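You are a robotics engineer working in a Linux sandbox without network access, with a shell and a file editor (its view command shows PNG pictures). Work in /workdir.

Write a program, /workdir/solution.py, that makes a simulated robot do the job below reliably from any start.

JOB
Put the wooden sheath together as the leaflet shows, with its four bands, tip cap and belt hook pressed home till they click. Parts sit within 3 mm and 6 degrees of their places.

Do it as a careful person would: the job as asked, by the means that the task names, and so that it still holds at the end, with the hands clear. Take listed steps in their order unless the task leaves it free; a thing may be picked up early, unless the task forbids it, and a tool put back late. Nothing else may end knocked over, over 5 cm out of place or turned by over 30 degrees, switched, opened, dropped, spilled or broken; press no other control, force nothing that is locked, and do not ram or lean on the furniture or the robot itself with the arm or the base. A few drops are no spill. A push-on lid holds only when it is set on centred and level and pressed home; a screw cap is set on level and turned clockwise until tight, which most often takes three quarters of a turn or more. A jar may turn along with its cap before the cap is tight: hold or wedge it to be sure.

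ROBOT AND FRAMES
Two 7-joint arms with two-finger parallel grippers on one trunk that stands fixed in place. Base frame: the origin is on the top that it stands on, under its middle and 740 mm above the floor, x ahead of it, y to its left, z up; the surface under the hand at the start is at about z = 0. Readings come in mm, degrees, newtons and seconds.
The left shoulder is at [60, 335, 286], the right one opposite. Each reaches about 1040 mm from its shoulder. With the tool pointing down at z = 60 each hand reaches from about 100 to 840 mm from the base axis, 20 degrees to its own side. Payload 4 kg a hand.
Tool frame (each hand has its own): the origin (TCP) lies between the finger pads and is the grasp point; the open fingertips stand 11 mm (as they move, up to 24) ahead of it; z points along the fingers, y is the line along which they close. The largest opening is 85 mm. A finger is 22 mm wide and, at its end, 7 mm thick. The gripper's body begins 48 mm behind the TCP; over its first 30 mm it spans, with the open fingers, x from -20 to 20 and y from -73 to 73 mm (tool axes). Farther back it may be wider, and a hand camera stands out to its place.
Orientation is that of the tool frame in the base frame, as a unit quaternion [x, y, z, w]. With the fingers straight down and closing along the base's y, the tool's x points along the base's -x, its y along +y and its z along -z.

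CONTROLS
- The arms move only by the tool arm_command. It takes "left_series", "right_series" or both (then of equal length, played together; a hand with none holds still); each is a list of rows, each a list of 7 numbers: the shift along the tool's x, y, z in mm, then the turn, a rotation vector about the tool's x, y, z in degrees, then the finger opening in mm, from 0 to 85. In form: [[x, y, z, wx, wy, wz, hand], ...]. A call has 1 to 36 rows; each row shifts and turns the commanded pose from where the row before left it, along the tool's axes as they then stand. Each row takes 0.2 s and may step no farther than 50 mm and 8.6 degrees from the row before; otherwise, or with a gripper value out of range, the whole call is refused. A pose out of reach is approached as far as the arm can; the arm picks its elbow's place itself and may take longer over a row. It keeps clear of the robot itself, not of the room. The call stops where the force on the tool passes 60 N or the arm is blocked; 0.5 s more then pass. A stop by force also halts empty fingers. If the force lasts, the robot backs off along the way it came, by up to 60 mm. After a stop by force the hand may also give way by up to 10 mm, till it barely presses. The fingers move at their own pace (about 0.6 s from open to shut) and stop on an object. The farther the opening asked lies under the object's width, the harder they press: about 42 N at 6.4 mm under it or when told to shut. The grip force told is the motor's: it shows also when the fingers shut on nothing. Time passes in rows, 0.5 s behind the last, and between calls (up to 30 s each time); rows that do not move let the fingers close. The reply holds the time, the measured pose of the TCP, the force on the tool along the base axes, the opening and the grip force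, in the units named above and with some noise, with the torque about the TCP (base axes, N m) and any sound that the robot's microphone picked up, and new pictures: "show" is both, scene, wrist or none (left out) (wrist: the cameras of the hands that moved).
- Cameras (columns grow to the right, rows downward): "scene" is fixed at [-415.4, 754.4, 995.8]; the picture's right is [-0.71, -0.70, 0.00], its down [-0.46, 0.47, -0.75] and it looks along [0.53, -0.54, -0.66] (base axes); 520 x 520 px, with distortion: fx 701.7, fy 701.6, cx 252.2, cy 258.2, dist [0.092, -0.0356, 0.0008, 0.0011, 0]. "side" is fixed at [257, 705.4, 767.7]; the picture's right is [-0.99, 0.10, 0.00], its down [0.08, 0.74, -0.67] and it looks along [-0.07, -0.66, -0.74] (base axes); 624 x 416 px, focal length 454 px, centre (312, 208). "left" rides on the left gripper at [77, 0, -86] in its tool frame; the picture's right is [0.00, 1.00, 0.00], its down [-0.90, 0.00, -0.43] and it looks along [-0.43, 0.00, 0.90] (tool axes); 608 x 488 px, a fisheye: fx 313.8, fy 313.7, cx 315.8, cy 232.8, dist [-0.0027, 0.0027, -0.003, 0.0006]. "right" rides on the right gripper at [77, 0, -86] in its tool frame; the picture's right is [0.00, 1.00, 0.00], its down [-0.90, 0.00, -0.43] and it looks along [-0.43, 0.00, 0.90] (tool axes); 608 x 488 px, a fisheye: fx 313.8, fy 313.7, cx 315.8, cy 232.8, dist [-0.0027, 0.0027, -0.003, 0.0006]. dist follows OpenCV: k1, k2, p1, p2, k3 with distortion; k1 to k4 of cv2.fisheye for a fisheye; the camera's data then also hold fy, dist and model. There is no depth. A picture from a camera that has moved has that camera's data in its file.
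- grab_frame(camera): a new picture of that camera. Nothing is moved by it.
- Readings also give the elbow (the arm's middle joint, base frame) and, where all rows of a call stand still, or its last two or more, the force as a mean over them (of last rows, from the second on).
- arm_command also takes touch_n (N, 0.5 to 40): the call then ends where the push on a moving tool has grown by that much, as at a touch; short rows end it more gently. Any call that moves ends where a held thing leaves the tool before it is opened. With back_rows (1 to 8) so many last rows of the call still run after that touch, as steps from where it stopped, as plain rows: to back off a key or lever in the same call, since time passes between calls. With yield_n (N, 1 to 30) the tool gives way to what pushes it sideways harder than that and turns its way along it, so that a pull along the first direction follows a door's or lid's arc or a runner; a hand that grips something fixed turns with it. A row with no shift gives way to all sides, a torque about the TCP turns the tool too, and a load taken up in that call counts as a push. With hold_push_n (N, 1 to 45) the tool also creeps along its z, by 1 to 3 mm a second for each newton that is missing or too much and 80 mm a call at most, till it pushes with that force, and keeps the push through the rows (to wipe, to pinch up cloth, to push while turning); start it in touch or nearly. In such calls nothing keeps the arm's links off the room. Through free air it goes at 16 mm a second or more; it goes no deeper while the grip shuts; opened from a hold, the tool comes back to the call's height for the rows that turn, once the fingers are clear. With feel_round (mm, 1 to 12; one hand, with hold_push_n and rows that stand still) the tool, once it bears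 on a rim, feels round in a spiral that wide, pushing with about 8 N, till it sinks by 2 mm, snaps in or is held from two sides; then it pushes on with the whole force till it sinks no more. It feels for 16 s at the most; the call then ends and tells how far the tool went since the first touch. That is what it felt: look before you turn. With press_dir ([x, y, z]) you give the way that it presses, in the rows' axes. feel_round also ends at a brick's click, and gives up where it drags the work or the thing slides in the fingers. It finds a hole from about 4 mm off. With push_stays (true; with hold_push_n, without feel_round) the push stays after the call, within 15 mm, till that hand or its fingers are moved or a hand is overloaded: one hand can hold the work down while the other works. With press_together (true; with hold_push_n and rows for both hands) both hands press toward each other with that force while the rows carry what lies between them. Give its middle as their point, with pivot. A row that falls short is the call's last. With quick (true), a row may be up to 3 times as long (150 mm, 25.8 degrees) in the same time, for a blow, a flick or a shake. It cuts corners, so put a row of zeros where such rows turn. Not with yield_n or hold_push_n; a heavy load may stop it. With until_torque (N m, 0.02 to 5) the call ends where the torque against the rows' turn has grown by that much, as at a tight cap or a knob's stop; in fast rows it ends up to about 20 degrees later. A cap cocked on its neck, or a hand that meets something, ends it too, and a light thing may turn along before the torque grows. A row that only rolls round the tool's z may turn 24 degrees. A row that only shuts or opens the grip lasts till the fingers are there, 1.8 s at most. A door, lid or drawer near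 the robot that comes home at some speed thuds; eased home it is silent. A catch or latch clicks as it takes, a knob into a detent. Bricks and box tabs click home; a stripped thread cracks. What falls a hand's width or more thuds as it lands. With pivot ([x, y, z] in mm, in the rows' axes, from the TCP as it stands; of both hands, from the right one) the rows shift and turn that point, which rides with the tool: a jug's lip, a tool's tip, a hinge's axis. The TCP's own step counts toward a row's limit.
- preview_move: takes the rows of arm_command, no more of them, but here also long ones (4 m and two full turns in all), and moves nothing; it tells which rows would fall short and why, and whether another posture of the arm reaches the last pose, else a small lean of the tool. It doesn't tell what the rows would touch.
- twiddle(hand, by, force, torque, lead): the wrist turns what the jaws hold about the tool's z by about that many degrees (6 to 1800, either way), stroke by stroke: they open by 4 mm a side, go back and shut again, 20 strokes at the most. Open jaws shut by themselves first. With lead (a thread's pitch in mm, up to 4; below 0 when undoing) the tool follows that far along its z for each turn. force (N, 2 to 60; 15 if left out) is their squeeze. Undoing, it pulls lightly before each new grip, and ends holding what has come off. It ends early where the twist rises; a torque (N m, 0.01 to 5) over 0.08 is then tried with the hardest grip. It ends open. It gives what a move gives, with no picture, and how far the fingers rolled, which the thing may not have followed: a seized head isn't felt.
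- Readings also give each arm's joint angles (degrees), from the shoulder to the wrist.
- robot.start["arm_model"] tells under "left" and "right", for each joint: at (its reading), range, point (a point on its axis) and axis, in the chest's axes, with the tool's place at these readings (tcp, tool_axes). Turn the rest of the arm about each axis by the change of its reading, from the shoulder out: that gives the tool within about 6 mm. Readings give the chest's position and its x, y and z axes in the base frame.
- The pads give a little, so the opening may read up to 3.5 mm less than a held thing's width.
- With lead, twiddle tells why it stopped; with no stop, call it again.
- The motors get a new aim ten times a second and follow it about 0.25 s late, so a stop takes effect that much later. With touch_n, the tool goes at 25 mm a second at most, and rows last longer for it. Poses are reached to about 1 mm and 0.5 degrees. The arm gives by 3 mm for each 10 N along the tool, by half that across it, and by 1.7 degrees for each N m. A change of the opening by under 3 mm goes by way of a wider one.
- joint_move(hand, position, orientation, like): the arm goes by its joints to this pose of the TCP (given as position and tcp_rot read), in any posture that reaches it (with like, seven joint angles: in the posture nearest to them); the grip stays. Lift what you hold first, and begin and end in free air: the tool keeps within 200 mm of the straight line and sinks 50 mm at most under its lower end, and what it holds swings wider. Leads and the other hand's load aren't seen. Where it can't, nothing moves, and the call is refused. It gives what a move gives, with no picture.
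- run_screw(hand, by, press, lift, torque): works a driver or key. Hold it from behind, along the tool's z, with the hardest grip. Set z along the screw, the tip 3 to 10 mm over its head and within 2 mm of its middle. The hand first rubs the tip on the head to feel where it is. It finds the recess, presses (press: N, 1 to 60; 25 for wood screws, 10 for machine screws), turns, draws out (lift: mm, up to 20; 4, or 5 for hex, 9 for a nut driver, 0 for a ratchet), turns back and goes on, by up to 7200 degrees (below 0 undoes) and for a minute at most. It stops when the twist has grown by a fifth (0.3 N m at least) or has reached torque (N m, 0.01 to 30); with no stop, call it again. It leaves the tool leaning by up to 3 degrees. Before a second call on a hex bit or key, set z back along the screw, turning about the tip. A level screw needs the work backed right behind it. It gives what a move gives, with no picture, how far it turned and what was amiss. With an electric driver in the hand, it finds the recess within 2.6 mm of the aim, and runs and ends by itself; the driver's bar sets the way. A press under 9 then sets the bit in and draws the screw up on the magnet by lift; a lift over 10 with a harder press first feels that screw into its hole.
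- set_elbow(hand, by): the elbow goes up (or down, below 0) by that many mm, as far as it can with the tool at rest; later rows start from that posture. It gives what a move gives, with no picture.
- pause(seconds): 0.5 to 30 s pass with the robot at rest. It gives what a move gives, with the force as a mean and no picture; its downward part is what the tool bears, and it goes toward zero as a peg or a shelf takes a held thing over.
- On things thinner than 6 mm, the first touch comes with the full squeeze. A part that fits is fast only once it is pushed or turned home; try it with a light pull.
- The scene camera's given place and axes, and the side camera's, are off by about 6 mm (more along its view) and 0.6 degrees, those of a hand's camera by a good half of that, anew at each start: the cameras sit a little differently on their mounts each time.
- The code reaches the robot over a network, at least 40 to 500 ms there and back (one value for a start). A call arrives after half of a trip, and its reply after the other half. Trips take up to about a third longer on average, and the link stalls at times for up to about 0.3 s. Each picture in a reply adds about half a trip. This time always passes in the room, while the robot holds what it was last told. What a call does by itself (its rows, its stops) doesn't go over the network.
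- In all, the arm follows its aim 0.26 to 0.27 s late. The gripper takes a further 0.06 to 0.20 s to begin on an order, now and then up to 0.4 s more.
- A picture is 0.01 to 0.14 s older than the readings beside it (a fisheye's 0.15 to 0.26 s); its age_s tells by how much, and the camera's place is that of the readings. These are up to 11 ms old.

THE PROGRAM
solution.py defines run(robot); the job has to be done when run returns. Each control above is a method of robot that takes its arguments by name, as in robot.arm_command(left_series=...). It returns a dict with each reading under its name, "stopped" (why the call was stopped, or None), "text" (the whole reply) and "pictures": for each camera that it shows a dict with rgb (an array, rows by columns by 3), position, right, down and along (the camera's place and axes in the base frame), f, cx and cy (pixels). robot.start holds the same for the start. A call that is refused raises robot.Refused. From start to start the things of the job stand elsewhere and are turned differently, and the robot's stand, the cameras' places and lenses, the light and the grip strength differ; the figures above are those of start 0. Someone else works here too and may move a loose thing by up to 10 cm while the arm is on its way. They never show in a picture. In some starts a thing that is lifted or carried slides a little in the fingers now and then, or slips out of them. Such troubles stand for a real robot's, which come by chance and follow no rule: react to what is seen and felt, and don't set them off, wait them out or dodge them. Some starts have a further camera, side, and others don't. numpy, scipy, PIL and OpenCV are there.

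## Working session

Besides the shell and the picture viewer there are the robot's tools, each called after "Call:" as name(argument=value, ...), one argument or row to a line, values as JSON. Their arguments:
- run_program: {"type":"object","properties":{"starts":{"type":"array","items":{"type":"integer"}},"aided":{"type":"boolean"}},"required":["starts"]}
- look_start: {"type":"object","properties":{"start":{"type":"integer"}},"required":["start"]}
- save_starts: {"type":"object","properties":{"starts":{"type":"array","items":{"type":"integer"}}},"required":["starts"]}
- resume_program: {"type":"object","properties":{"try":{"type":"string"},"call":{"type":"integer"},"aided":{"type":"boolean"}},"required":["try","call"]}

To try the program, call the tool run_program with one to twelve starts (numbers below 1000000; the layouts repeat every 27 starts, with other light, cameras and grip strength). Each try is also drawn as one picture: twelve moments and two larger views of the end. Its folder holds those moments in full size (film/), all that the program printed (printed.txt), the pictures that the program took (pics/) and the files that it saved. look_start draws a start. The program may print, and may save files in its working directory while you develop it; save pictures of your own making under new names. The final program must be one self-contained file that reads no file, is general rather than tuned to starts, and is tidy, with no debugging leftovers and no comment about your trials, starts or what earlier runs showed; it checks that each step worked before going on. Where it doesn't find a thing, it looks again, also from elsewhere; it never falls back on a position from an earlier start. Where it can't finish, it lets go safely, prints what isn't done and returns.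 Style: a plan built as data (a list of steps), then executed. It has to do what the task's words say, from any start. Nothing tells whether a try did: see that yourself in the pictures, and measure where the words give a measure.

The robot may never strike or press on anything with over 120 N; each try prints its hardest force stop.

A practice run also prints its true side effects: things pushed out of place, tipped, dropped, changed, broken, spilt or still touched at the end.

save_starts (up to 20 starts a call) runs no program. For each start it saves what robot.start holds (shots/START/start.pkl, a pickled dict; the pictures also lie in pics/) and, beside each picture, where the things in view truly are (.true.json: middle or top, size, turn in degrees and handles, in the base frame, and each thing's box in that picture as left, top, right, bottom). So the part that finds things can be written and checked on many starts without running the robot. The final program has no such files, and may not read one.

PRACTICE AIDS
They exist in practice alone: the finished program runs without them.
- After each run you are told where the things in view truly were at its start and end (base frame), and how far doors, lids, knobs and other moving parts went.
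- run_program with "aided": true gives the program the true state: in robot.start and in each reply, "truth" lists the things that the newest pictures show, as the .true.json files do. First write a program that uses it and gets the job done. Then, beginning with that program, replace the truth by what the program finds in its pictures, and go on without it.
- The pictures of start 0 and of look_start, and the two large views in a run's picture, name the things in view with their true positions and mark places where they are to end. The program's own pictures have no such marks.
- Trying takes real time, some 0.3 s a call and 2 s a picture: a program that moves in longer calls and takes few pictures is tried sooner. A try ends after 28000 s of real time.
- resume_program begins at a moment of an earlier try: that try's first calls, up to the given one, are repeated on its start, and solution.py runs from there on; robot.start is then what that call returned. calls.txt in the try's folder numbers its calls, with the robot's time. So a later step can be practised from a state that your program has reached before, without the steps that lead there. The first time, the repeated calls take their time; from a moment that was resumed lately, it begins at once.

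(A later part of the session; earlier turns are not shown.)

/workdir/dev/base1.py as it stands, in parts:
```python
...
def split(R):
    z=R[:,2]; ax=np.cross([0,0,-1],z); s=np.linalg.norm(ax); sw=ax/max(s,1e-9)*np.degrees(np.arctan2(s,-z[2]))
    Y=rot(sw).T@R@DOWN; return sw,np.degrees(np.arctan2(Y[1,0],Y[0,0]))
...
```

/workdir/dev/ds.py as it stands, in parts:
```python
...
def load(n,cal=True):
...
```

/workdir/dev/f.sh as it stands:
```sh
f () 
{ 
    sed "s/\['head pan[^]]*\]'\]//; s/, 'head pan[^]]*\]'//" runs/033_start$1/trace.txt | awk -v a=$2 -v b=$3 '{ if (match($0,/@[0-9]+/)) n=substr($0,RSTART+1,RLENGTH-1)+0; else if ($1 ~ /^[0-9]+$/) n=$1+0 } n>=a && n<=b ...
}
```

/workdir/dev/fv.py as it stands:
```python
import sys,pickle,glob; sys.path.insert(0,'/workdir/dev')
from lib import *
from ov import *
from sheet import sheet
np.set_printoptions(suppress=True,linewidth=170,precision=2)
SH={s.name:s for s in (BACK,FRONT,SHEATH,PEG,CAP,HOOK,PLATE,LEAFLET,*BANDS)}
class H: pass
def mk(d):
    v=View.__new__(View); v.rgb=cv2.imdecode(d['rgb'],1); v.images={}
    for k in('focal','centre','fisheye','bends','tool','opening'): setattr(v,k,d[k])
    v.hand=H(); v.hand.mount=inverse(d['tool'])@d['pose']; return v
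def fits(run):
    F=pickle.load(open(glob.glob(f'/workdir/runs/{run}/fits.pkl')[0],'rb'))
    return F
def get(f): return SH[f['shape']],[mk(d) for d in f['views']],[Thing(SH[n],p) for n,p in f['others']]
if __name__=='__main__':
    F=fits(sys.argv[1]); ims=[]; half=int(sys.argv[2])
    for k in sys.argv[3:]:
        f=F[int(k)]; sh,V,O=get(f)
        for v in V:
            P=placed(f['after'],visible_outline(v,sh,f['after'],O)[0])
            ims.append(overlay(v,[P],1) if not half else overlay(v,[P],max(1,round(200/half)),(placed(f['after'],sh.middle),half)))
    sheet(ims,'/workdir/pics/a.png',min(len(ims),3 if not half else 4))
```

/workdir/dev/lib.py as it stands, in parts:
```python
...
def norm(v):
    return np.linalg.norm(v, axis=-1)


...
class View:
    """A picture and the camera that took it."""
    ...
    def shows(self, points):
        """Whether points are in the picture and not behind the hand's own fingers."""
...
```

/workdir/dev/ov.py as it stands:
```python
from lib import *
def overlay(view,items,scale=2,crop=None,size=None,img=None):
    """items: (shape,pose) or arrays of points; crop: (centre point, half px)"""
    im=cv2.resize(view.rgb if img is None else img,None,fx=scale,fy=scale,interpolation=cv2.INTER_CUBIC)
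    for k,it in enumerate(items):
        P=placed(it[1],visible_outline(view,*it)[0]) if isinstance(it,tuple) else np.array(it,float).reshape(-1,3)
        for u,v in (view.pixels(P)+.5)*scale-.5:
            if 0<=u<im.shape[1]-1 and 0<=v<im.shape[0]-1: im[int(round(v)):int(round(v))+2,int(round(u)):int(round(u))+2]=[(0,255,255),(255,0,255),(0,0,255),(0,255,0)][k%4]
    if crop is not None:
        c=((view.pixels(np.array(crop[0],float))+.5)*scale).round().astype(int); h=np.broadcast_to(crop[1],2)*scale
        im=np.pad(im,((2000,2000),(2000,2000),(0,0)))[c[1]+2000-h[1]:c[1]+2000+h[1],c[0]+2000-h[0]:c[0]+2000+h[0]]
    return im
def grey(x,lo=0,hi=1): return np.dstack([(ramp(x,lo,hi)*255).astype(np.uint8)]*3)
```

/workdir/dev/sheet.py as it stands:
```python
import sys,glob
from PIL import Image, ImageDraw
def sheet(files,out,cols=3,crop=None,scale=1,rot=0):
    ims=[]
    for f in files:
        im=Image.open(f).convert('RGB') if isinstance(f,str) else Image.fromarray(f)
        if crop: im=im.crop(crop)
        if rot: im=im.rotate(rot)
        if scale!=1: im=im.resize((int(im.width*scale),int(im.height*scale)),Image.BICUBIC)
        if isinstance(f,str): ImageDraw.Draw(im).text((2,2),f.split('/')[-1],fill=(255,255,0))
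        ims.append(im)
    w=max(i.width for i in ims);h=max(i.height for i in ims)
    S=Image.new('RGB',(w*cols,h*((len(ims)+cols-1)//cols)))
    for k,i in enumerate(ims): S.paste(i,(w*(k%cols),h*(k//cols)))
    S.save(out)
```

```bash
cd /workdir && . dev/f.sh; f 2 452 640 | grep -v "settle" | cut -c1-150; ls runs/033_start2/pics/*.png | wc -l;  python - <<'E'
import pickle,glob,sys
sys.path.insert(0,'dev')
V,M=pickle.load(open('runs/033_start2/views.pkl','rb'))
print([(i,v[0]) for i,v in enumerate(V) if 440<v[0]<665])
print(sorted(glob.glob('runs/033_start2/pics/*.png'))[40:60])
E
```

```text
== slide band 2 on @452 t=733 cpu=54
  take_stock @458 ['band 2']
  take_stock @499 ['band 2']
  take_stock @537 ['band 2']
  TROUBLE the band 2 is nowhere to be seen @546
  free_hands @546 
== slide band 2 on @550 t=875 cpu=61
  take_stock @556 ['band 2']
  take_stock @592 ['band 2']
  take @595 band 2 left lean 32 w53 open 69 cost 2.4 at [ 143.9 -161.8   24.2] yaw 111
  take @595 band 2 left lean 32 w30 open 38 cost 3.9 at [ 144.8 -154.5   26.9] yaw 21
    fit#35 confirm band 2 support 0.56 d [-0.0 -1.4 -0.3] [ 0.1 -0.0  0.0] at [ 140.2 -155.9    7.4] 21.36 T [ 141 -156    8] 111 180
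      600 l [ 142.6 -153.9   42.2] F [-0.5  0.2  1.0] T [4 1 0] w 38.1 touch 
      603 l [ 143.8 -155.9   29.1] F [ 0.3 -0.1 -0.3] T [ 0 -1  4] w 38.1 touch 
  put_down @607 left lean 32 w30 open 46 cost 0.8 at [ 177.1 -118.3   26.9] yaw 150
      612 l [ 178.1 -118.8   29.0] F [ 0.7 -0.4 -0.8] T [3 1 3] w 30.2 touch 
      615 l [ 174.9 -117.4   28.0] F [-0.2  0.0 -0.4] T [ 1  2 -3] w 30.2 touch 
  take @617 band 2 left lean -58 w53 open 69 cost 0.9 at [ 184.7 -111.9   21.3] yaw 60
    fit#36 confirm band 2 support 0.59 d [ 0.0  1.2 -0.5] [2.0 0.0 0.0] at [ 178.8 -119.8    7.3] -151.66 T [ 178 -119    8] -120 180
      623 l [ 183.1 -112.7   37.4] F [ 0.8  0.2 -0.8] T [-1  2  0] w 69.0 touch 
      625 l [ 181.6 -109.9   23.0] F [-0.1 -0.4 -0.1] T [-1 -4  1] w 69.0 touch 
  put_down @631 left lean 32 w53 open 69 cost 0.8 at [240.0 -14.0  24.0] yaw 90
      636 l [241.3 -14.5  26.1] F [0.1 0.7 1.4] T [ 1  4 -1] w 53.3 touch 
      638 l [239.2 -14.4  26.5] F [0.4 0.4 0.1] T [ 7  3 -3] w 53.3 touch ['row 5 (left hand): force']
  take @640 band 2 right lean 25 w53 open 69 cost 0.3 at [240.0  11.5  24.7] yaw -90
    fit#37 confirm band 2 support 0.74 d [-0.6  0.6  0.0] [ 0.0  0.0 -0.7] at [239.4  -0.6  14.6] 89.33 T [239   0  15] 110 90
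165
[(57, 455), (58, 458), (59, 461), (60, 464), (61, 468), (62, 475), (63, 478), (64, 481), (65, 484), (66, 491), (67, 496), (68, 499), (69, 502), (70, 505), (71, 509), (72, 516), (73, 519), (74, 526), (75, 531), (76, 537), (77, 543), (78, 546), (79, 553), (80, 556), (81, 560), (82, 568), (83, 571), (84, 574), (85, 577), (86, 584), (87, 589), (88, 592), (89, 595), (90, 599), (91, 622), (92, 648)]
['runs/033_start2/pics/1131_right.png', 'runs/033_start2/pics/1134_right.png', 'runs/033_start2/pics/1137_right.png', 'runs/033_start2/pics/1140_right.png', 'runs/033_start2/pics/1144_right.png', 'runs/033_start2/pics/1148_right.png', 'runs/033_start2/pics/114_right.png', 'runs/033_start2/pics/1151_right.png', 'runs/033_start2/pics/1155_right.png', 'runs/033_start2/pics/1168_right.png', 'runs/033_start2/pics/1171_right.png', 'runs/033_start2/pics/1176_right.png', 'runs/033_start2/pics/1183_left.png', 'runs/033_start2/pics/1193_left.png', 'runs/033_start2/pics/1197_left.png', 'runs/033_start2/pics/1202_right.png', 'runs/033_start2/pics/1205_right.png', 'runs/033_start2/pics/1209_right.png', 'runs/033_start2/pics/1213_right.png', 'runs/033_start2/pics/1217_right.png']
```

```bash
cd /workdir && python - <<'E'
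import sys,glob; sys.path.insert(0,'dev')
from sheet import sheet
fs=[glob.glob(f'runs/033_start2/pics/{n}_*.png')[0] for n in (455,458,478,481,543,546,553,595)]
sheet(fs,'pics/a.png',4,scale=0.8)
E
```

```text
Traceback (most recent call last):
  File "<stdin>", line 3, in <module>
IndexError: list index out of range
```

View /workdir/pics/a.png

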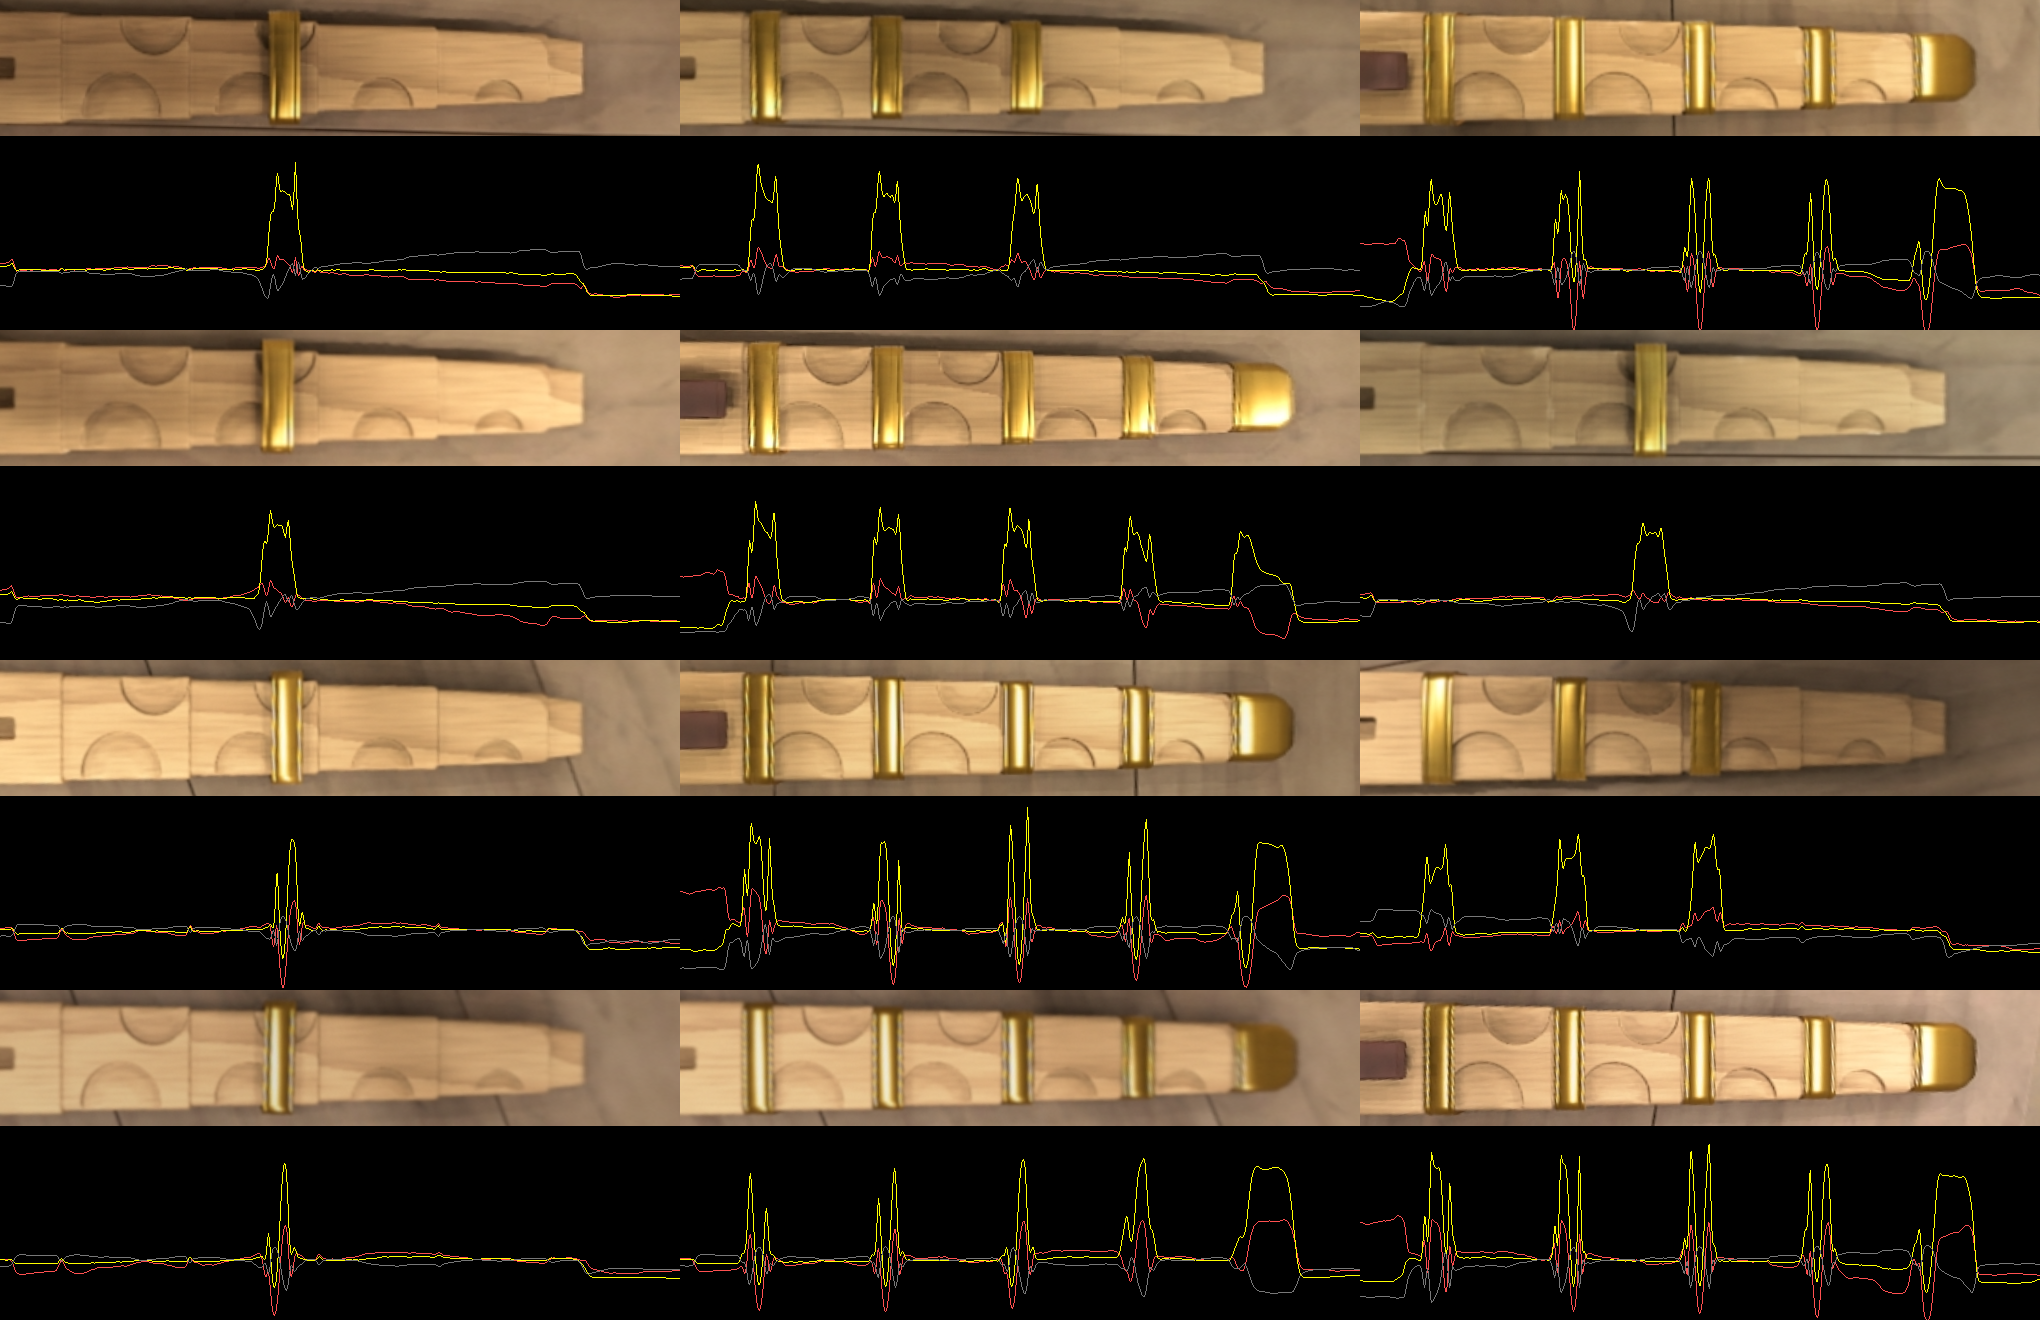

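```bash
cd /workdir && ls runs/033_start2/pics/*.png | xargs -n1 basename | sort -n | tr '\n' ' ' | cut -c1-1700; echo; cat dev/st.py | head -40
```

```text
000_left.png 000_right.png 000_scene.png 000_side.png 011_left.png 021_right.png 025_right.png 029_right.png 032_right.png 041_left.png 048_left.png 051_left.png 055_left.png 058_left.png 062_left.png 065_left.png 069_left.png 074_left.png 083_right.png 086_right.png 090_right.png 093_right.png 097_right.png 101_right.png 106_right.png 110_right.png 114_right.png 122_left.png 125_left.png 129_left.png 134_left.png 140_left.png 144_left.png 150_left.png 153_left.png 162_right.png 165_right.png 169_right.png 180_right.png 198_left.png 211_left.png 225_right.png 236_right.png 253_right.png 266_right.png 281_right.png 285_right.png 297_right.png 312_right.png 315_right.png 335_right.png 349_left.png 362_left.png 363_right.png 381_left.png 385_left.png 422_left.png 423_right.png 468_left.png 469_right.png 486_left.png 505_left.png 508_left.png 511_left.png 514_left.png 518_left.png 526_right.png 529_right.png 532_right.png 535_right.png 542_left.png 547_left.png 550_left.png 554_left.png 557_left.png 561_left.png 568_right.png 571_right.png 578_left.png 584_left.png 590_right.png 596_left.png 599_left.png 606_left.png 609_left.png 613_left.png 622_right.png 625_right.png 628_right.png 631_right.png 638_left.png 643_left.png 646_left.png 650_left.png 654_left.png 678_left.png 705_right.png 724_right.png 727_right.png 731_right.png 734_right.png 737_right.png 763_right.png 770_left.png 773_left.png 776_left.png 780_left.png 783_left.png 786_left.png 790_left.png 828_right.png 831_right.png 834_right.png 837_right.png 840_right.png 844_right.png 848_right.png 851_right.png 884_right.png 887_right.png 890_right.png 894_right.png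 901_left.png 905_left.png 909_left.png 914_right.png

from stub import *
import lib
_SH = {s.name: s for s in (BACK, FRONT, SHEATH, PEG, CAP, HOOK, PLATE, LEAFLET, *BANDS)}
def _all(b): return [b.body, b.front, b.hook, *b.pegs, *b.brass, b.plate, b.leaflet]
def state(f):
    n=int(f.split('start')[1].split('/')[0])%27; b=Bench(Stub(n)); S = pickle.load(open(f, 'rb')); A = _all(b)
    for t, (n, seat, lost, home, c, _) in zip(A, S['things']): t.shape, t.seat, t.lost, t.home, t.carrier = _SH[n], seat, lost, home, None if c is None else A[c]
    b.things = [t for t, s in zip(A, S['things']) if s[-1]]; b.note_leaflet(b.leaflet.pose); b.surveyed = True; b.active = b.hands[S['active']]
    return b
```

```bash
cd /workdir && cat > dev/rv.py <<'E'
import sys,glob,pickle,json; sys.path.insert(0,'/workdir/dev')
from fv import *
from PIL import Image
def run_views(run,a=0,b=10**9):
    d='/workdir/runs/'+run; V,M=pickle.load(open(d+'/views.pkl','rb'))
    fs=sorted((f for f in glob.glob(d+'/pics/*.png') if not f.split('/')[-1].startswith('000')),key=lambda f:int(f.split('/')[-1].split('_')[0]))
    out={}
    for f,(n,name,tool,opening,mount) in zip(fs,V):
        assert name in f
        if a<=n<=b:
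            p=json.load(open(f[:-4]+'.json')); p['rgb']=np.array(Image.open(f).convert('RGB')); h=H(); h.tool,h.width,h.mount,h.name=tool,opening,mount if n>120 else M[name],name
            out[n]=View(p,h)
    return out
if __name__=='__main__':
    V=run_views(sys.argv[1],int(sys.argv[2]),int(sys.argv[3])); ims=[]
    for n,v in V.items():
        if len(sys.argv)>4 and str(n) not in sys.argv[4:]: continue
        im=v.rgb.copy(); cv2.putText(im,str(n),(4,20),0,.7,(0,255,255),2); ims.append(im)
    sheet(ims,'/workdir/pics/a.png',4,scale=.8)
E
python dev/rv.py 033_start2 450 600 455 458 478 481 543 546 553 595
```

```text
(no output)
```

View /workdir/pics/a.png

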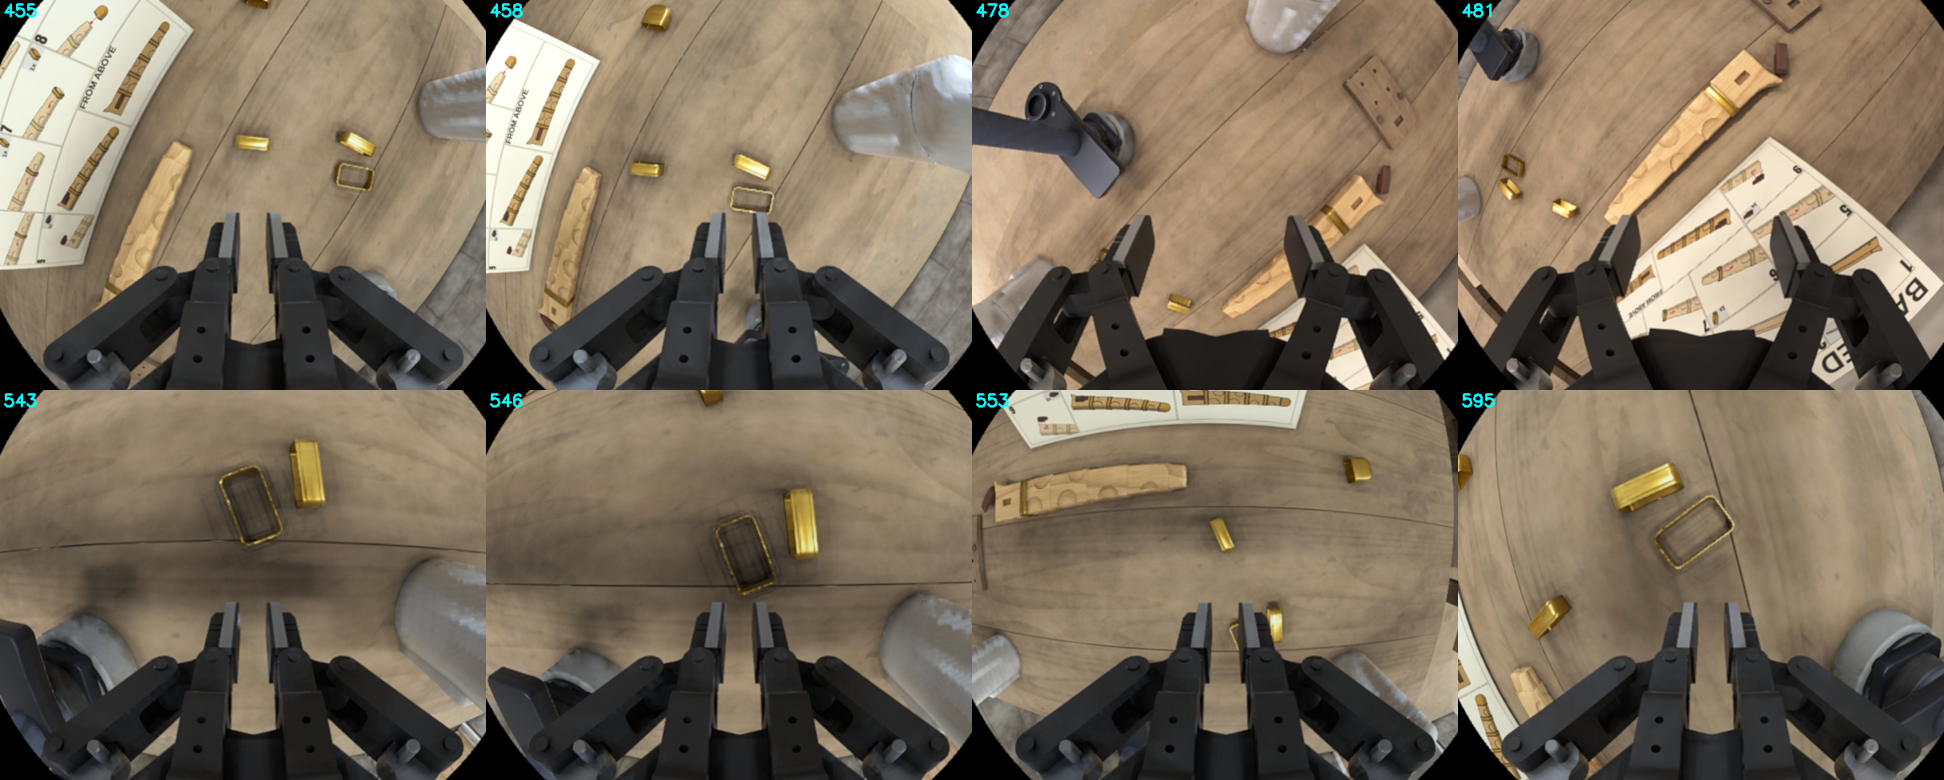

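```bash
cd /workdir && . dev/f.sh; f 20 839 1100 | grep -E "==|TROUBLE|take |fit#|found" | cut -c1-150 | head -24; echo; f 3 558 640 | grep -v settle | cut -c1-150; python - <<'E'
import pickle
for r,a,b in (('20',839,900),('3',590,640)):
    V,M=pickle.load(open(f'runs/033_start{r}/views.pkl','rb')); print([v[0] for v in V if a<v[0]<b])
E
```

```text
  TROUBLE the right arm was stopped on its way @839
== slide tip cap on @844 t=1212 cpu=82
  take @896 tip cap left lean -45 w35 open 51 cost 1.5 at [674.1 -26.4  31.5] yaw 98
    fit#62 confirm tip cap support 0.39 d [0.8 0.0 0.7] [-0.0 -2.9  0.0] at [675.0 -38.9  17.4] -174.79 T [672 -39  18] -88 154
  TROUBLE the fingers hold 42 mm of the tip cap, not 35 @909
== slide tip cap on @913 t=1297 cpu=88
  take @923 tip cap left lean -45 w35 open 51 cost 1.5 at [673.8 -26.0  31.5] yaw 103
    fit#63 confirm tip cap support 0.51 d [0.8 0.0 1.7] [ 0.0 -8.4  0.0] at [675.6 -37.4  17.4] -175.53 T [672 -39  18] -84 154
  TROUBLE the fingers hold 42 mm of the tip cap, not 35 @933
== look the table over @937 t=1325 cpu=92
    fit#64 survey leaflet support 0.60 d [ 0.3 -0.7  0.0] [-0.0 -0.0 -0.1] at [379.2 195.1 132.5] 9.19 T [375 221 133] 9 0
    fit#65 find_halves sheath support 0.81 d [-5.0  1.1  0.0] [-0.0  0.0  0.9] at [ 481.9 -149.4   16.5] 68.91 T [ 482 -149   22] 69 0
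    fit#66 find_plate plate support 0.27 d [-0.4 -0.3  0.0] [ 0.0  0.0 -0.1] at [110.3 -27.9  11.0] 89.87 T [ 146 -152   14] -82 0
== slide tip cap on @1045 t=1461 cpu=108
  take @1096 tip cap left lean -45 w35 open 51 cost 1.5 at [675.1 -26.2  31.5] yaw 101
    fit#67 confirm tip cap support 0.49 d [1.0 0.0 1.5] [-0.0 -7.3  0.0] at [676.4 -37.9  17.4] -176.01 T [673 -39  18] -84 154

== slide tip cap on @558 t=864 cpu=62
  take @558 sheath left lean -0 w53 open 69 cost 0.2 at [370.2 211.2  23.4] yaw 88
    fit#45 confirm sheath support 0.64 d [-6.5  0.2  0.0] [-0.0  0.0  0.2] at [376.5 168.5  16.5] -91.30 T [377 166  22] -91 0
      567 l [369.4 218.2  39.8] F [0.6 0.3 0.3] T [-3  1 -2] w 69.3 touch 
      569 l [370.7 217.9  24.3] F [ 0.6  0.4 -0.3] T [ 3 -2 -2] w 69.3 touch 
  put_down @574 left lean -0 w53 open 69 cost 0.0 at [372.7  29.0  21.6] yaw 90
      577 l [373.2  28.9  27.4] F [ 0.8  0.6 -3.0] T [12 -2 -1] w 53.4 touch 
      579 l [373.2  28.9  23.7] F [-0.4 -0.4 -1.2] T [-2 -1 -2] w 53.4 touch ['row 5 (left hand): force']
  take @581 tip cap left lean -45 w35 open 51 cost 1.6 at [ 167.0 -310.1   25.1] yaw 21
    fit#46 confirm tip cap support 0.80 d [-0.0  0.1  0.0] [-0.0 -0.0  0.7] at [ 154.0 -315.2   11.9] -68.15 T [ 154 -315   12] 98 90
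      587 l [ 167.5 -309.6   41.6] F [-0.1 -0.4  0.0] T [ 3 -3 -1] w 51.2 touch 
      589 l [ 167.8 -309.8   26.4] F [-0.4  0.6 -0.8] T [ 0  1 -2] w 51.2 touch 
      593 l [ 166.0 -310.0   70.0] F [0.2 0.0 0.4] T [-1 -1 -1] w 0.1  ['row 5 (left hand): the held thing left the tool']
  TROUBLE the tip cap did not come up @593
  free_hands @593 
== slide tip cap on @598 t=930 cpu=67
  take_stock @601 ['tip cap']
  take @604 tip cap left lean 15 w36 open 52 cost 0.6 at [ 160.9 -320.9   27.1] yaw -149
    fit#47 confirm tip cap support 0.39 d [ 3.7 -1.3 -0.0] [-0.0 -0.0 -7.4] at [ 153.2 -324.0   11.9] -156.44 T [ 161 -324   17] 115 145
  TROUBLE the tip cap is not where it was @609
  free_hands @609 
== slide tip cap on @613 t=953 cpu=71
  take_stock @621 ['tip cap']
  take @624 tip cap left lean 15 w36 open 52 cost 0.6 at [ 160.8 -320.4   27.1] yaw -149
    fit#48 confirm tip cap support 0.40 d [ 4.1 -0.8 -0.0] [-0.0 -0.0 -7.1] at [ 153.1 -324.1   11.9] -155.99 T [ 161 -324   17] 115 145
  TROUBLE the tip cap is not where it was @629
  free_hands @629 
  start_afresh @633 
== look the table over @633 t=987 cpu=76
    calibrate left 6 249 [-0.4  0.7  0.6] [1.6 0.6 0.4]
    calibrate right 6 189 [-0.9 -0.8 -0.1] [-1.7  1.7  0.1]
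    fit#49 survey leaflet support 0.76 d [ 0.3 -0.0  0.0] [-0.0  0.0  0.0] at [534.9 135.1 132.5] -95.43 T [561 133 133] -95 0
[847, 850, 853, 857, 866, 871, 875, 879, 883, 887, 892, 896]
[601, 604, 609, 617, 621, 624, 629, 638]
```

```bash
cd /workdir && cat > dev/c1.py <<'E'
from rv import *
ims=[]
for run,a,b,c in (('033_start20',890,935,(672,-39,15)),('033_start3',583,630,(160,-322,15))):
    for n,v in run_views(run,a,b).items():
        d=norm(v.eye-c); h=int(45*313/d)
        if v.shows(np.array([c],float))[0]:
            im=cv2.resize(overlay(v,[],1,(c,h)),(380,380),interpolation=cv2.INTER_CUBIC); cv2.putText(im,f'{run[9:]} {n}',(4,20),0,.7,(0,255,255),2); ims.append(im)
sheet(ims,'/workdir/pics/a.png',5)
E
cd dev && python c1.py
```

```text
(no output)
```

View /workdir/pics/a.png

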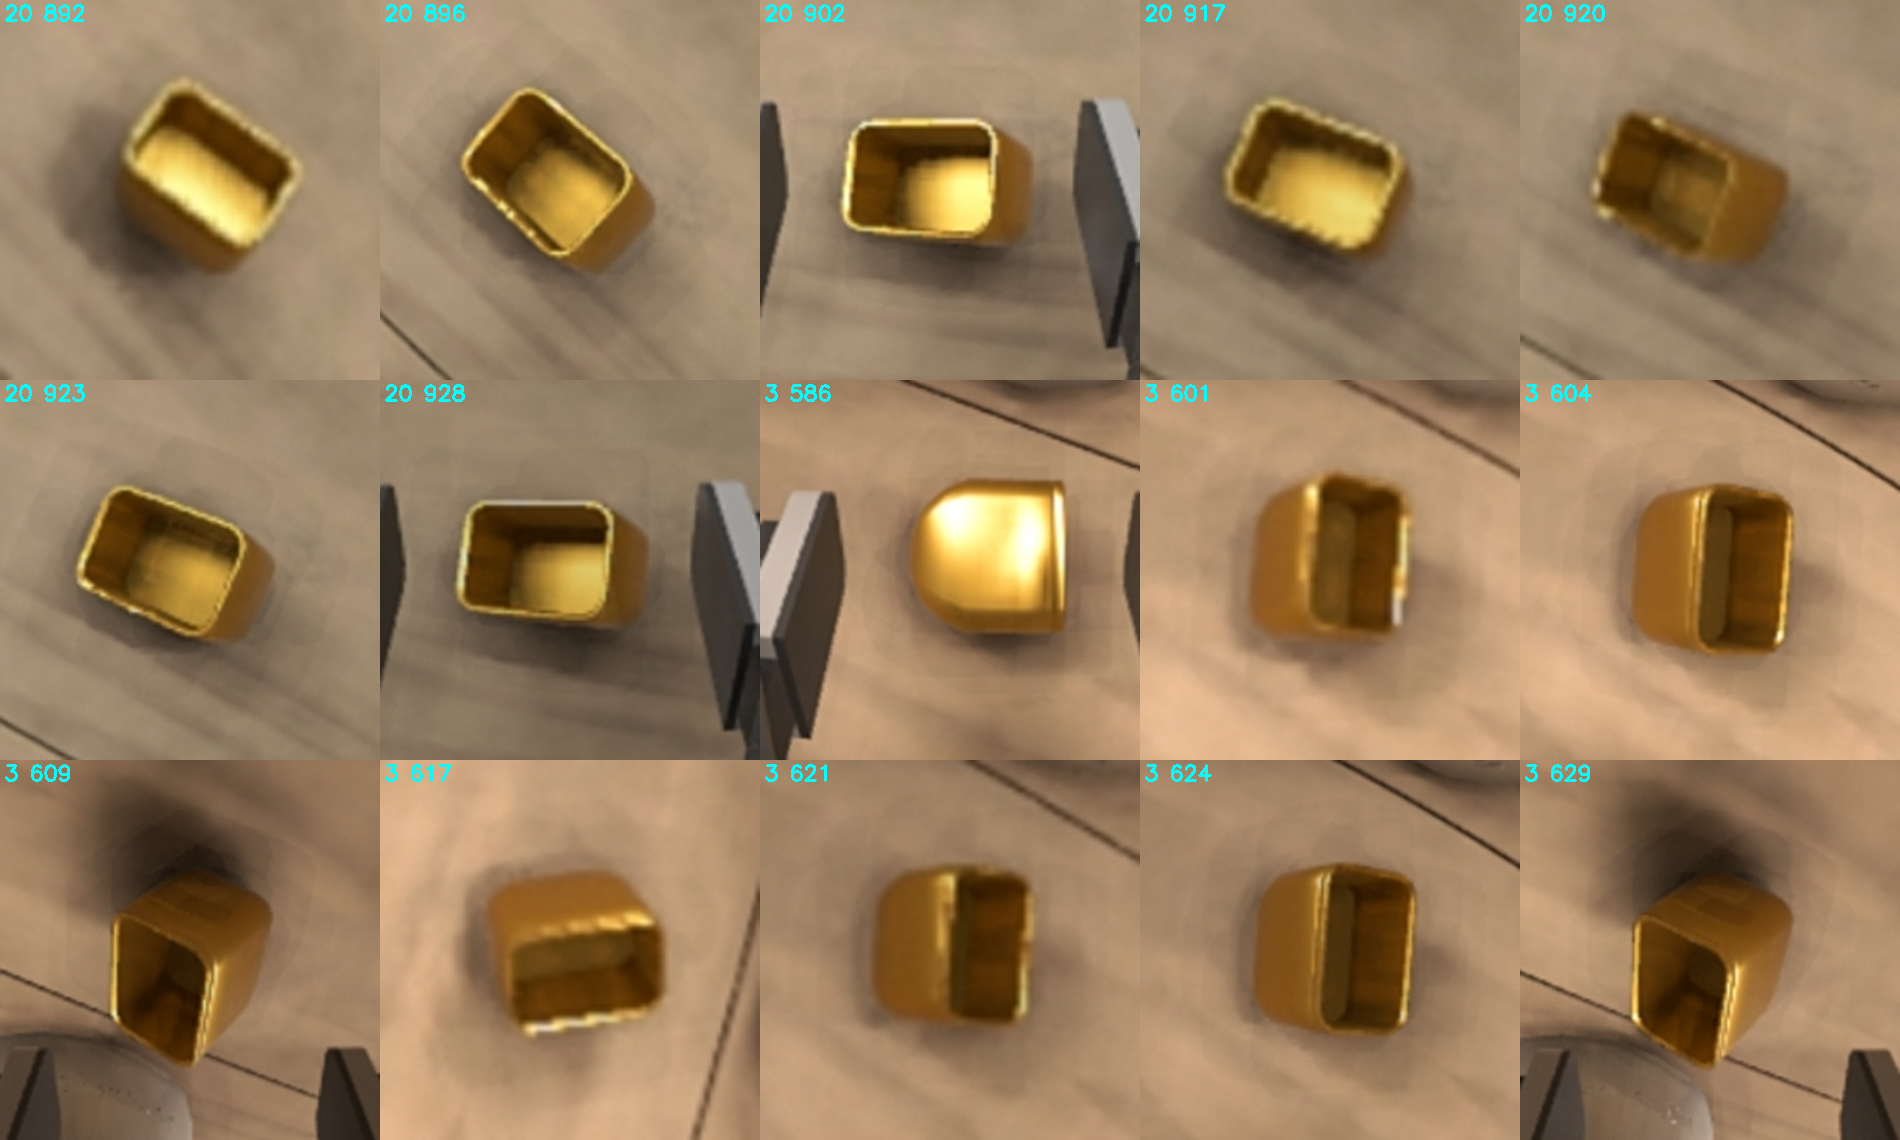

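```bash
cd /workdir && . dev/f.sh; f 7 732 1056 | grep -v settle | grep -vE "^ +[0-9]+ [lr] .*w [0-9.]+ (touch)? *$" | cut -c1-150 | grep -v "calibrate\|recognise"
```

```text
      732 r [ 287.4 -140.9  159.9] F [-0.2  1.3 -0.1] T [1 4 3] w 0.0  ['head pan, tilt: [-11.4, 65.6]', 'heard: thud', 'row 14 (right hand): the held
  TROUBLE the right arm was stopped on its way @732
  free_hands @732 
== slide band 3 on @737 t=1206 cpu=78
  take_stock @747 ['band 3']
  take @750 band 3 left lean 25 w48 open 64 cost 0.8 at [ 289.5 -387.8   25.7] yaw -113
    fit#51 confirm band 3 support 0.37 d [ 0.3 -0.1 -0.0] [0.0 0.0 1.4] at [ 285.1 -398.5   13.8] 68.31 T [ 287 -400   13] -95 90
  TROUBLE the fingers hold 43 mm of the band 3, not 48 @759
  free_hands @759 
== slide band 3 on @763 t=1247 cpu=79
  take @763 band 3 left lean -15 w48 open 64 cost 0.3 at [ 239.8 -335.0   24.8] yaw 86
    fit#52 confirm band 3 support 0.05 d [-0.1  3.4  0.0] [-0.0 -0.0  2.9] at [ 243.0 -339.0   12.7] -90.68 T [ 286 -400   13] -17 90
  TROUBLE the band 3 is not where it was @767
  free_hands @767 
  start_afresh @771 
== look the table over @771 t=1263 cpu=82
    fit#53 survey leaflet support 0.60 d [-0.4 -0.1  0.0] [-0.0  0.0 -0.0] at [455.7 -10.2 132.5] -99.15 T [482 -14 133] -99 0
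  take_stock @841 ['sheath', 'belt hook', 'band 3', 'band 4', 'tip cap', 'plate']
    fit#54 find_halves sheath support 0.85 d [-1.6 -2.3  0.0] [-0.0  0.0 -0.4] at [321.3  48.8  16.5] 79.59 T [321  51  22] 80 0
    fit#55 find_plate plate support 0.25 d [-0.9  0.5  0.0] [ 0.0  0.0 -0.3] at [221.6 190.5  11.0] -0.30 T [185 295  14] 37 0
    found [66 37 27] [ 321.5 -315.3    7.4]
    found [65 79 49] [ 283.8 -398.2   13.8]
    found [53 52 77] [ 306.1 -486.6   23.3]
== slide band 3 on @866 t=1416 cpu=96
  take @866 sheath right lean 0 w53 open 69 cost 0.1 at [319.6  -0.7  23.4] yaw -100
    fit#56 confirm sheath support 0.79 d [1.2 0.2 0.0] [-0.0  0.0  0.0] at [321.3  49.9  16.5] 79.63 T [321  51  22] 80 0
  put_down @878 right lean -0 w53 open 69 cost 0.0 at [318.6  10.5  21.6] yaw -100
      883 r [318.6  11.5  23.3] F [-0.4 -0.5 -1.7] T [-7  0  3] w 53.2 touch ['head pan, tilt: [-11.4, 65.6]', 'row 5 (right hand): force']
  take @885 band 3 right lean 32 w48 open 64 cost 0.8 at [ 329.4 -315.9   25.0] yaw 176
    fit#57 confirm band 3 support 0.76 d [-0.0 -0.6 -1.3] [ 0.2 -0.0 -0.0] at [ 320.2 -315.8    7.4] -1.15 T [ 321 -315    8] 176 0
  put_down @897 right lean -58 w48 open 64 cost 1.2 at [194.7   8.8  21.8] yaw 150
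  take @905 band 3 left lean 25 w48 open 64 cost 0.3 at [220.3  -5.9  25.7] yaw 150
    fit#58 confirm band 3 support 0.64 d [-1.9 -0.6  0.0] [ 0.0 -0.0  1.2] at [208.1   0.4  13.8] -28.80 T [209   0  14] -7 90
  take @922 sheath right lean 25 w49 open 65 cost 1.5 at [327.7  61.8  26.9] yaw 80
    fit#59 confirm sheath support 0.72 d [ 0.3 -0.4  0.0] [-0.0  0.0 -0.0] at [320.4  60.2  16.5] 79.95 T [320  62  22] 80 0
    fit#60 look_in_hand sheath support 0.53 d [-2.3  0.0 -0.2] [0.0 0.6 0.3] at [321.1  62.8  61.0] 79.54 T [321  62  65] 79 0
    fit#61 look_in_hand band 3 support 0.52 d [-0.5 -0.0 -0.0] [ 0.0  0.2 -0.0] at [361.7 246.4  54.7] 79.65 T [362 247  55] 151 90
  slide_along @942 [346.0  -0.4  10.0] -> 336.5 9.9
  slide_along @943 [336.6  -0.4  10.0] -> 326.5 12.700000000000001
  push_home @944 
  slide_along @944 [325.5   1.0  12.5] -> 211.5 12.4
  shove @945 6 from [213.0   0.5  12.0]
      948 l [337.0 111.7  69.0] F [-0.1  0.8  0.4] T [ 2 -3  3] w 48.2 touch ['head pan, tilt: [-11.4, 65.6]', 'row 18 (left hand): force']
  shove @948 9 from [206.2   0.3  11.7]
      950 l [337.0 107.2  69.0] F [1.4 1.5 0.5] T [ 6  2 -1] w 48.2 touch ['head pan, tilt: [-11.4, 65.6]', 'row 15 (left hand): force']
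  lay_down @950 
      952 l [339.0 110.7  25.7] F [0.7 1.0 0.7] T [-2 -5  1] w 48.2 touch ['head pan, tilt: [-11.4, 65.6]', 'row 7 (right hand): force']
      952 r [329.6  59.3  28.4] F [-0.9  0.0 -3.7] T [ 6  0 -1] w 48.5 touch ['head pan, tilt: [-11.4, 65.6]', 'row 7 (right hand): force']
== press band 3 home @955 t=1568 cpu=101
    fit#62 confirm sheath support 0.83 d [-1.2 -0.2  0.0] [-0.0  0.0  0.1] at [322.0  57.6  16.5] 79.26 T [322  59  22] 79 0
    seats [0.0 0.0 0.5]
  take @962 sheath right lean 25 w49 open 65 cost 1.4 at [329.7  59.3  26.9] yaw 79
    fit#63 confirm sheath support 0.70 d [ 2.0 -0.3  0.0] [-0.0  0.0  0.1] at [322.6  59.5  16.5] 79.33 T [322  59  22] 79 0
  push_home @983 
  shove @983 6 from [208.0   0.5  12.6]
      985 l [339.5 109.8  27.5] F [-0.2  0.8  0.9] T [ 0 -1  0] w 48.1 touch ['head pan, tilt: [-11.4, 65.6]', 'row 11 (left hand): force']
  shove @985 9 from [208.0   0.4  13.1]
      987 l [338.7 105.9  27.1] F [-0.2  0.9 -0.1] T [ 3 -4 -3] w 48.1 touch ['head pan, tilt: [-11.4, 65.6]', 'row 14 (left hand): force']
  slide_along @987 [207.8   0.5  13.2] -> 211.5 12.4
  lay_down @988 
  take_off @993 
    fit#64 confirm sheath support 0.81 d [-1.8  0.2  0.0] [-0.0 -0.0 -0.1] at [320.9  55.5  16.5] 79.66 T [321  57  22] 79 0
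    seats [0.0 3.5 6.0]
  take @1000 sheath right lean 25 w49 open 65 cost 1.5 at [328.6  57.3  26.9] yaw 80
    fit#65 confirm sheath support 0.70 d [ 1.3 -0.5  0.0] [-0.0  0.0  0.1] at [321.7  56.6  16.5] 79.72 T [321  57  22] 79 0
  slide_along @1021 [213.9  -0.2  12.4] -> 357.5 12.4
  lay_down @1022 
  stow @1026 
  put_down @1026 left lean 25 w48 open 64 cost 0.0 at [215.9 -10.3  25.7] yaw 120
      1033 l [216.7 -10.9  29.6] F [-1.6  0.4  0.7] T [ 2 -3  1] w 47.8 touch ['head pan, tilt: [-11.4, 65.6]', 'row 5 (left hand): force']
  TROUBLE the band 3 met something on its way down @1033
  free_hands @1033 
  put_down @1036 left lean 25 w48 open 64 cost 1.1 at [339.9 115.7  26.1] yaw -100
      1040 l [340.4 114.7  54.9] F [-0.5  0.1  0.6] T [-3  4  1] w 47.8 touch ['head pan, tilt: [-11.4, 65.6]', 'row 3 (left hand): force']
      1041 l [340.7 114.5  54.9] F [-0.6  0.6  0.5] T [-3  3  0] w 47.8 touch ['head pan, tilt: [-11.4, 65.6]', 'row 2 (left hand): force']
== slide band 3 on @1043 t=1720 cpu=103
  take_stock @1049 ['band 3']
  TROUBLE no place was found where both hands can work on the sheath @1052
  free_hands @1052 
== slide band 3 on @1056 t=1735 cpu=104
  TROUBLE no place was found where both hands can work on the sheath @1056
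```

```bash
cd /workdir && . dev/f.sh; show() { grep -B$3 -A$4 -m$5 "$2" runs/033_start$1/trace.txt | sed "s/'head pan[^]]*\]'//" | grep -v "settle\|recognise" | cut -c1-160; }; declare -f show >> dev/f.sh; echo "## 20"; show 20 "front did not come" 6 3 2; echo "## 7"; show 7 "front did not go" 32 0 1; echo "## 15";  show 15 "front did not go" 32 0 1 | head -12
```

```text
## 20
    fit#19 confirm front support 0.97 d [-0.6 -0.4  0.0] [-0.0 -0.0 -0.1] at [392.3  24.1   9.2] -1.85 T [393  24   9] -2 0
      246 l [378.2  17.4  40.0] F [-0.1 -0.1 -0.3] T [0 2 4] w 65.0 touch 
      248 l [378.3  17.1  25.3] F [-0.2 -0.8 -0.4] T [ 3 -1 -4] w 65.5 touch 
      252 l [377.9  17.1  68.3] F [-0.1  0.3 -1.1] T [-2 -3 -2] w 0.0  ['row 5 (left hand): the held thing left the tool']
  TROUBLE the front did not come up @252
  free_hands @252 
== lay the front on the pegs @257 t=341 cpu=42
    fit#20 confirm back support 0.81 d [ 0.1 -0.2  0.0] [ 0.0  0.0 -0.1] at [374.4 -72.5   5.5] 0.06 T [374 -73   6] -14 90
--
    fit#23 confirm front support 0.93 d [-0.5  0.1  0.0] [-0.0  0.0 -0.1] at [391.8  25.7   9.2] -1.63 T [393  26   9] -1 0
      281 l [377.2  18.3  39.6] F [0.1 0.6 0.3] T [ 0 -2  2] w 65.4 touch 
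      284 l [377.8  18.9  25.8] F [-0.7 -0.1  0.9] T [0 1 0] w 65.4 touch 
      288 l [377.3  18.6  68.1] F [0.6 0.6 1.4] T [ 1  0 -1] w 0.1  ['row 5 (left hand): the held thing left the tool']
  TROUBLE the front did not come up @288
  free_hands @288 
== lay the front on the pegs @293 t=384 cpu=45
    fit#24 confirm back support 0.81 d [-0.0 -0.2  0.0] [ 0.0 -0.0  0.0] at [374.4 -72.7   5.5] 0.10 T [374 -73   6] -14 90
## 7
      339 l [166.5 -68.0  47.0] F [ 0.1 -0.7  0.5] T [ 2  4 -2] w 49.0 touch [, 'row 4 (left hand): force']
      340 l [166.4 -68.0  47.0] F [-0.1 -0.1 -0.5] T [4 0 0] w 49.0  []
      341 l [167.6 -70.1  46.9] F [ 0.4 -0.4 -0.1] T [-1  0  0] w 49.0  []
      342 l [168.2 -68.9  46.6] F [-0.4 -0.2  1.2] T [ 2 -4  2] w 49.0  []
      343 l [168.2 -68.8  46.7] F [-0.7 -0.4  2.5] T [ 2 -4 -2] w 49.0  []
      344 l [168.1 -68.4  46.6] F [ 0.1 -0.7  3.7] T [ 3 -2 -1] w 49.0  []
      345 l [168.1 -68.7  46.6] F [-0.5 -1.7  2.9] T [ 1 -8  1] w 49.0  []
      346 l [167.9 -69.4  46.5] F [ 0.6 -1.3  0.9] T [ 2 -1  0] w 49.0 touch [, 'row 3 (left hand): force']
      347 l [167.1 -69.3  46.6] F [-0.1 -0.4  0.9] T [-4 -3 -2] w 49.0  []
      348 l [167.7 -67.2  46.8] F [ 0.3 -0.8  2.2] T [-2 -1 -1] w 49.0  []
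      349 l [167.8 -67.1  46.9] F [-1.2 -0.7  3.3] T [-1 -3  0] w 49.0  []
      350 l [167.2 -66.8  46.8] F [-0.8 -2.0  3.5] T [ 1 -9 -2] w 49.0  []
      351 l [167.7 -66.9  46.8] F [ 0.5 -1.4  3.9] T [  1 -10  -2] w 49.0  []
      352 l [168.6 -66.8  47.2] F [ 0.4 -0.5 -0.6] T [-2  1 -2] w 49.0 touch [, 'row 4 (left hand): force']
      353 l [168.0 -65.7  47.2] F [-0.1 -0.5  0.3] T [-2 -3  6] w 49.0  []
      354 l [166.7 -69.2  46.6] F [ 0.8 -0.2  2.6] T [ 2 -9  4] w 49.0  []
      355 l [167.2 -68.7  46.6] F [0.5 0.1 2.7] T [  0 -10   4] w 49.0  []
      356 l [166.7 -69.3  46.4] F [ 0.9 -0.8  4.2] T [  1 -10  -3] w 49.0  []
      357 l [166.9 -69.5  46.2] F [ 0.2 -1.3  4.2] T [ -9 -10   0] w 49.0  []
      358 l [166.6 -68.3  46.4] F [ 0.5 -0.3  4.6] T [  3 -13  -1] w 49.0  []
      359 l [165.9 -67.5  46.7] F [-0.2 -0.5  0.6] T [-1 -3 -1] w 49.0 touch [, 'row 4 (left hand): force']
      360 l [166.0 -67.6  46.9] F [ 0.2 -0.0  0.5] T [-3  0  1] w 49.0  []
      361 l [167.3 -67.5  46.6] F [-0.1  0.0  2.1] T [  5 -10   1] w 49.0  []
      362 l [167.2 -68.3  46.5] F [ 0.5 -0.9  5.1] T [ 12 -10   0] w 49.0  []
      363 l [167.2 -68.2  46.5] F [-0.7 -1.1  5.2] T [ 9 -8  0] w 49.0  []
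      364 l [167.7 -68.1  46.8] F [-0.9  0.5  0.1] T [ 5 -4 -1] w 49.0 touch [, 'row 4 (left hand): force']
      365 l [170.9 -70.3  38.2] F [-0.8 -0.7  6.0] T [2 7 2] w 49.0  ['the left tool went since the first touch: [2.9, -1.5, -8.3]', , 'row 3 (left hand): it sa
      366 l [169.6 -69.3  53.1] F [-0.3  0.4 -0.3] T [-2 -1  2] w 49.0  []
  TROUBLE the front did not go in @366
## 15
  sink @216 
      217 r [247.6 -76.0  48.9] F [ 0.6  0.0 -0.6] T [ 1  2 -1] w 5.9 touch 
      221 r [249.4 -77.3  38.2] F [-0.7  0.8 -0.4] T [-1 -1 -4] w 5.9 touch 
== lay the front on the pegs @223 t=420 cpu=40
    fit#18 confirm back support 0.94 d [0.5 0.0 0.0] [-0.0 -0.0  0.1] at [243.9  -7.8   5.5] -86.72 T [245  -8   6] -101 90
    pegs [True, True, True, True]
  take @226 front right lean 0 w49 open 65 cost 0.0 at [339.9 -75.0  23.8] yaw -92
    fit#19 confirm front support 0.98 d [0.0 0.1 0.0] [-0.0  0.0 -0.0] at [346.7 -89.3   9.2] -92.17 T [347 -89   9] -92 0
      231 r [340.1 -75.0  39.1] F [0.1 0.0 0.1] T [ 0 -2  1] w 65.8 touch 
      233 r [340.7 -74.2  24.7] F [ 0.3 -1.2  0.5] T [ 3 -2 -2] w 65.6 touch 
    fit#20 look_in_hand front support 0.51 d [ 0.1 -0.0 -0.1] [ 0.0  0.7 -0.1] at [178.9 -11.8  63.6] -86.49 T [179 -12  64] -86 0
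    fit#21 confirm back support 0.83 d [-0.3  0.9  0.0] [ 0.0 -0.0 -0.3] at [244.7  -7.4   5.5] -86.97 T [245  -8   6] -101 90
```

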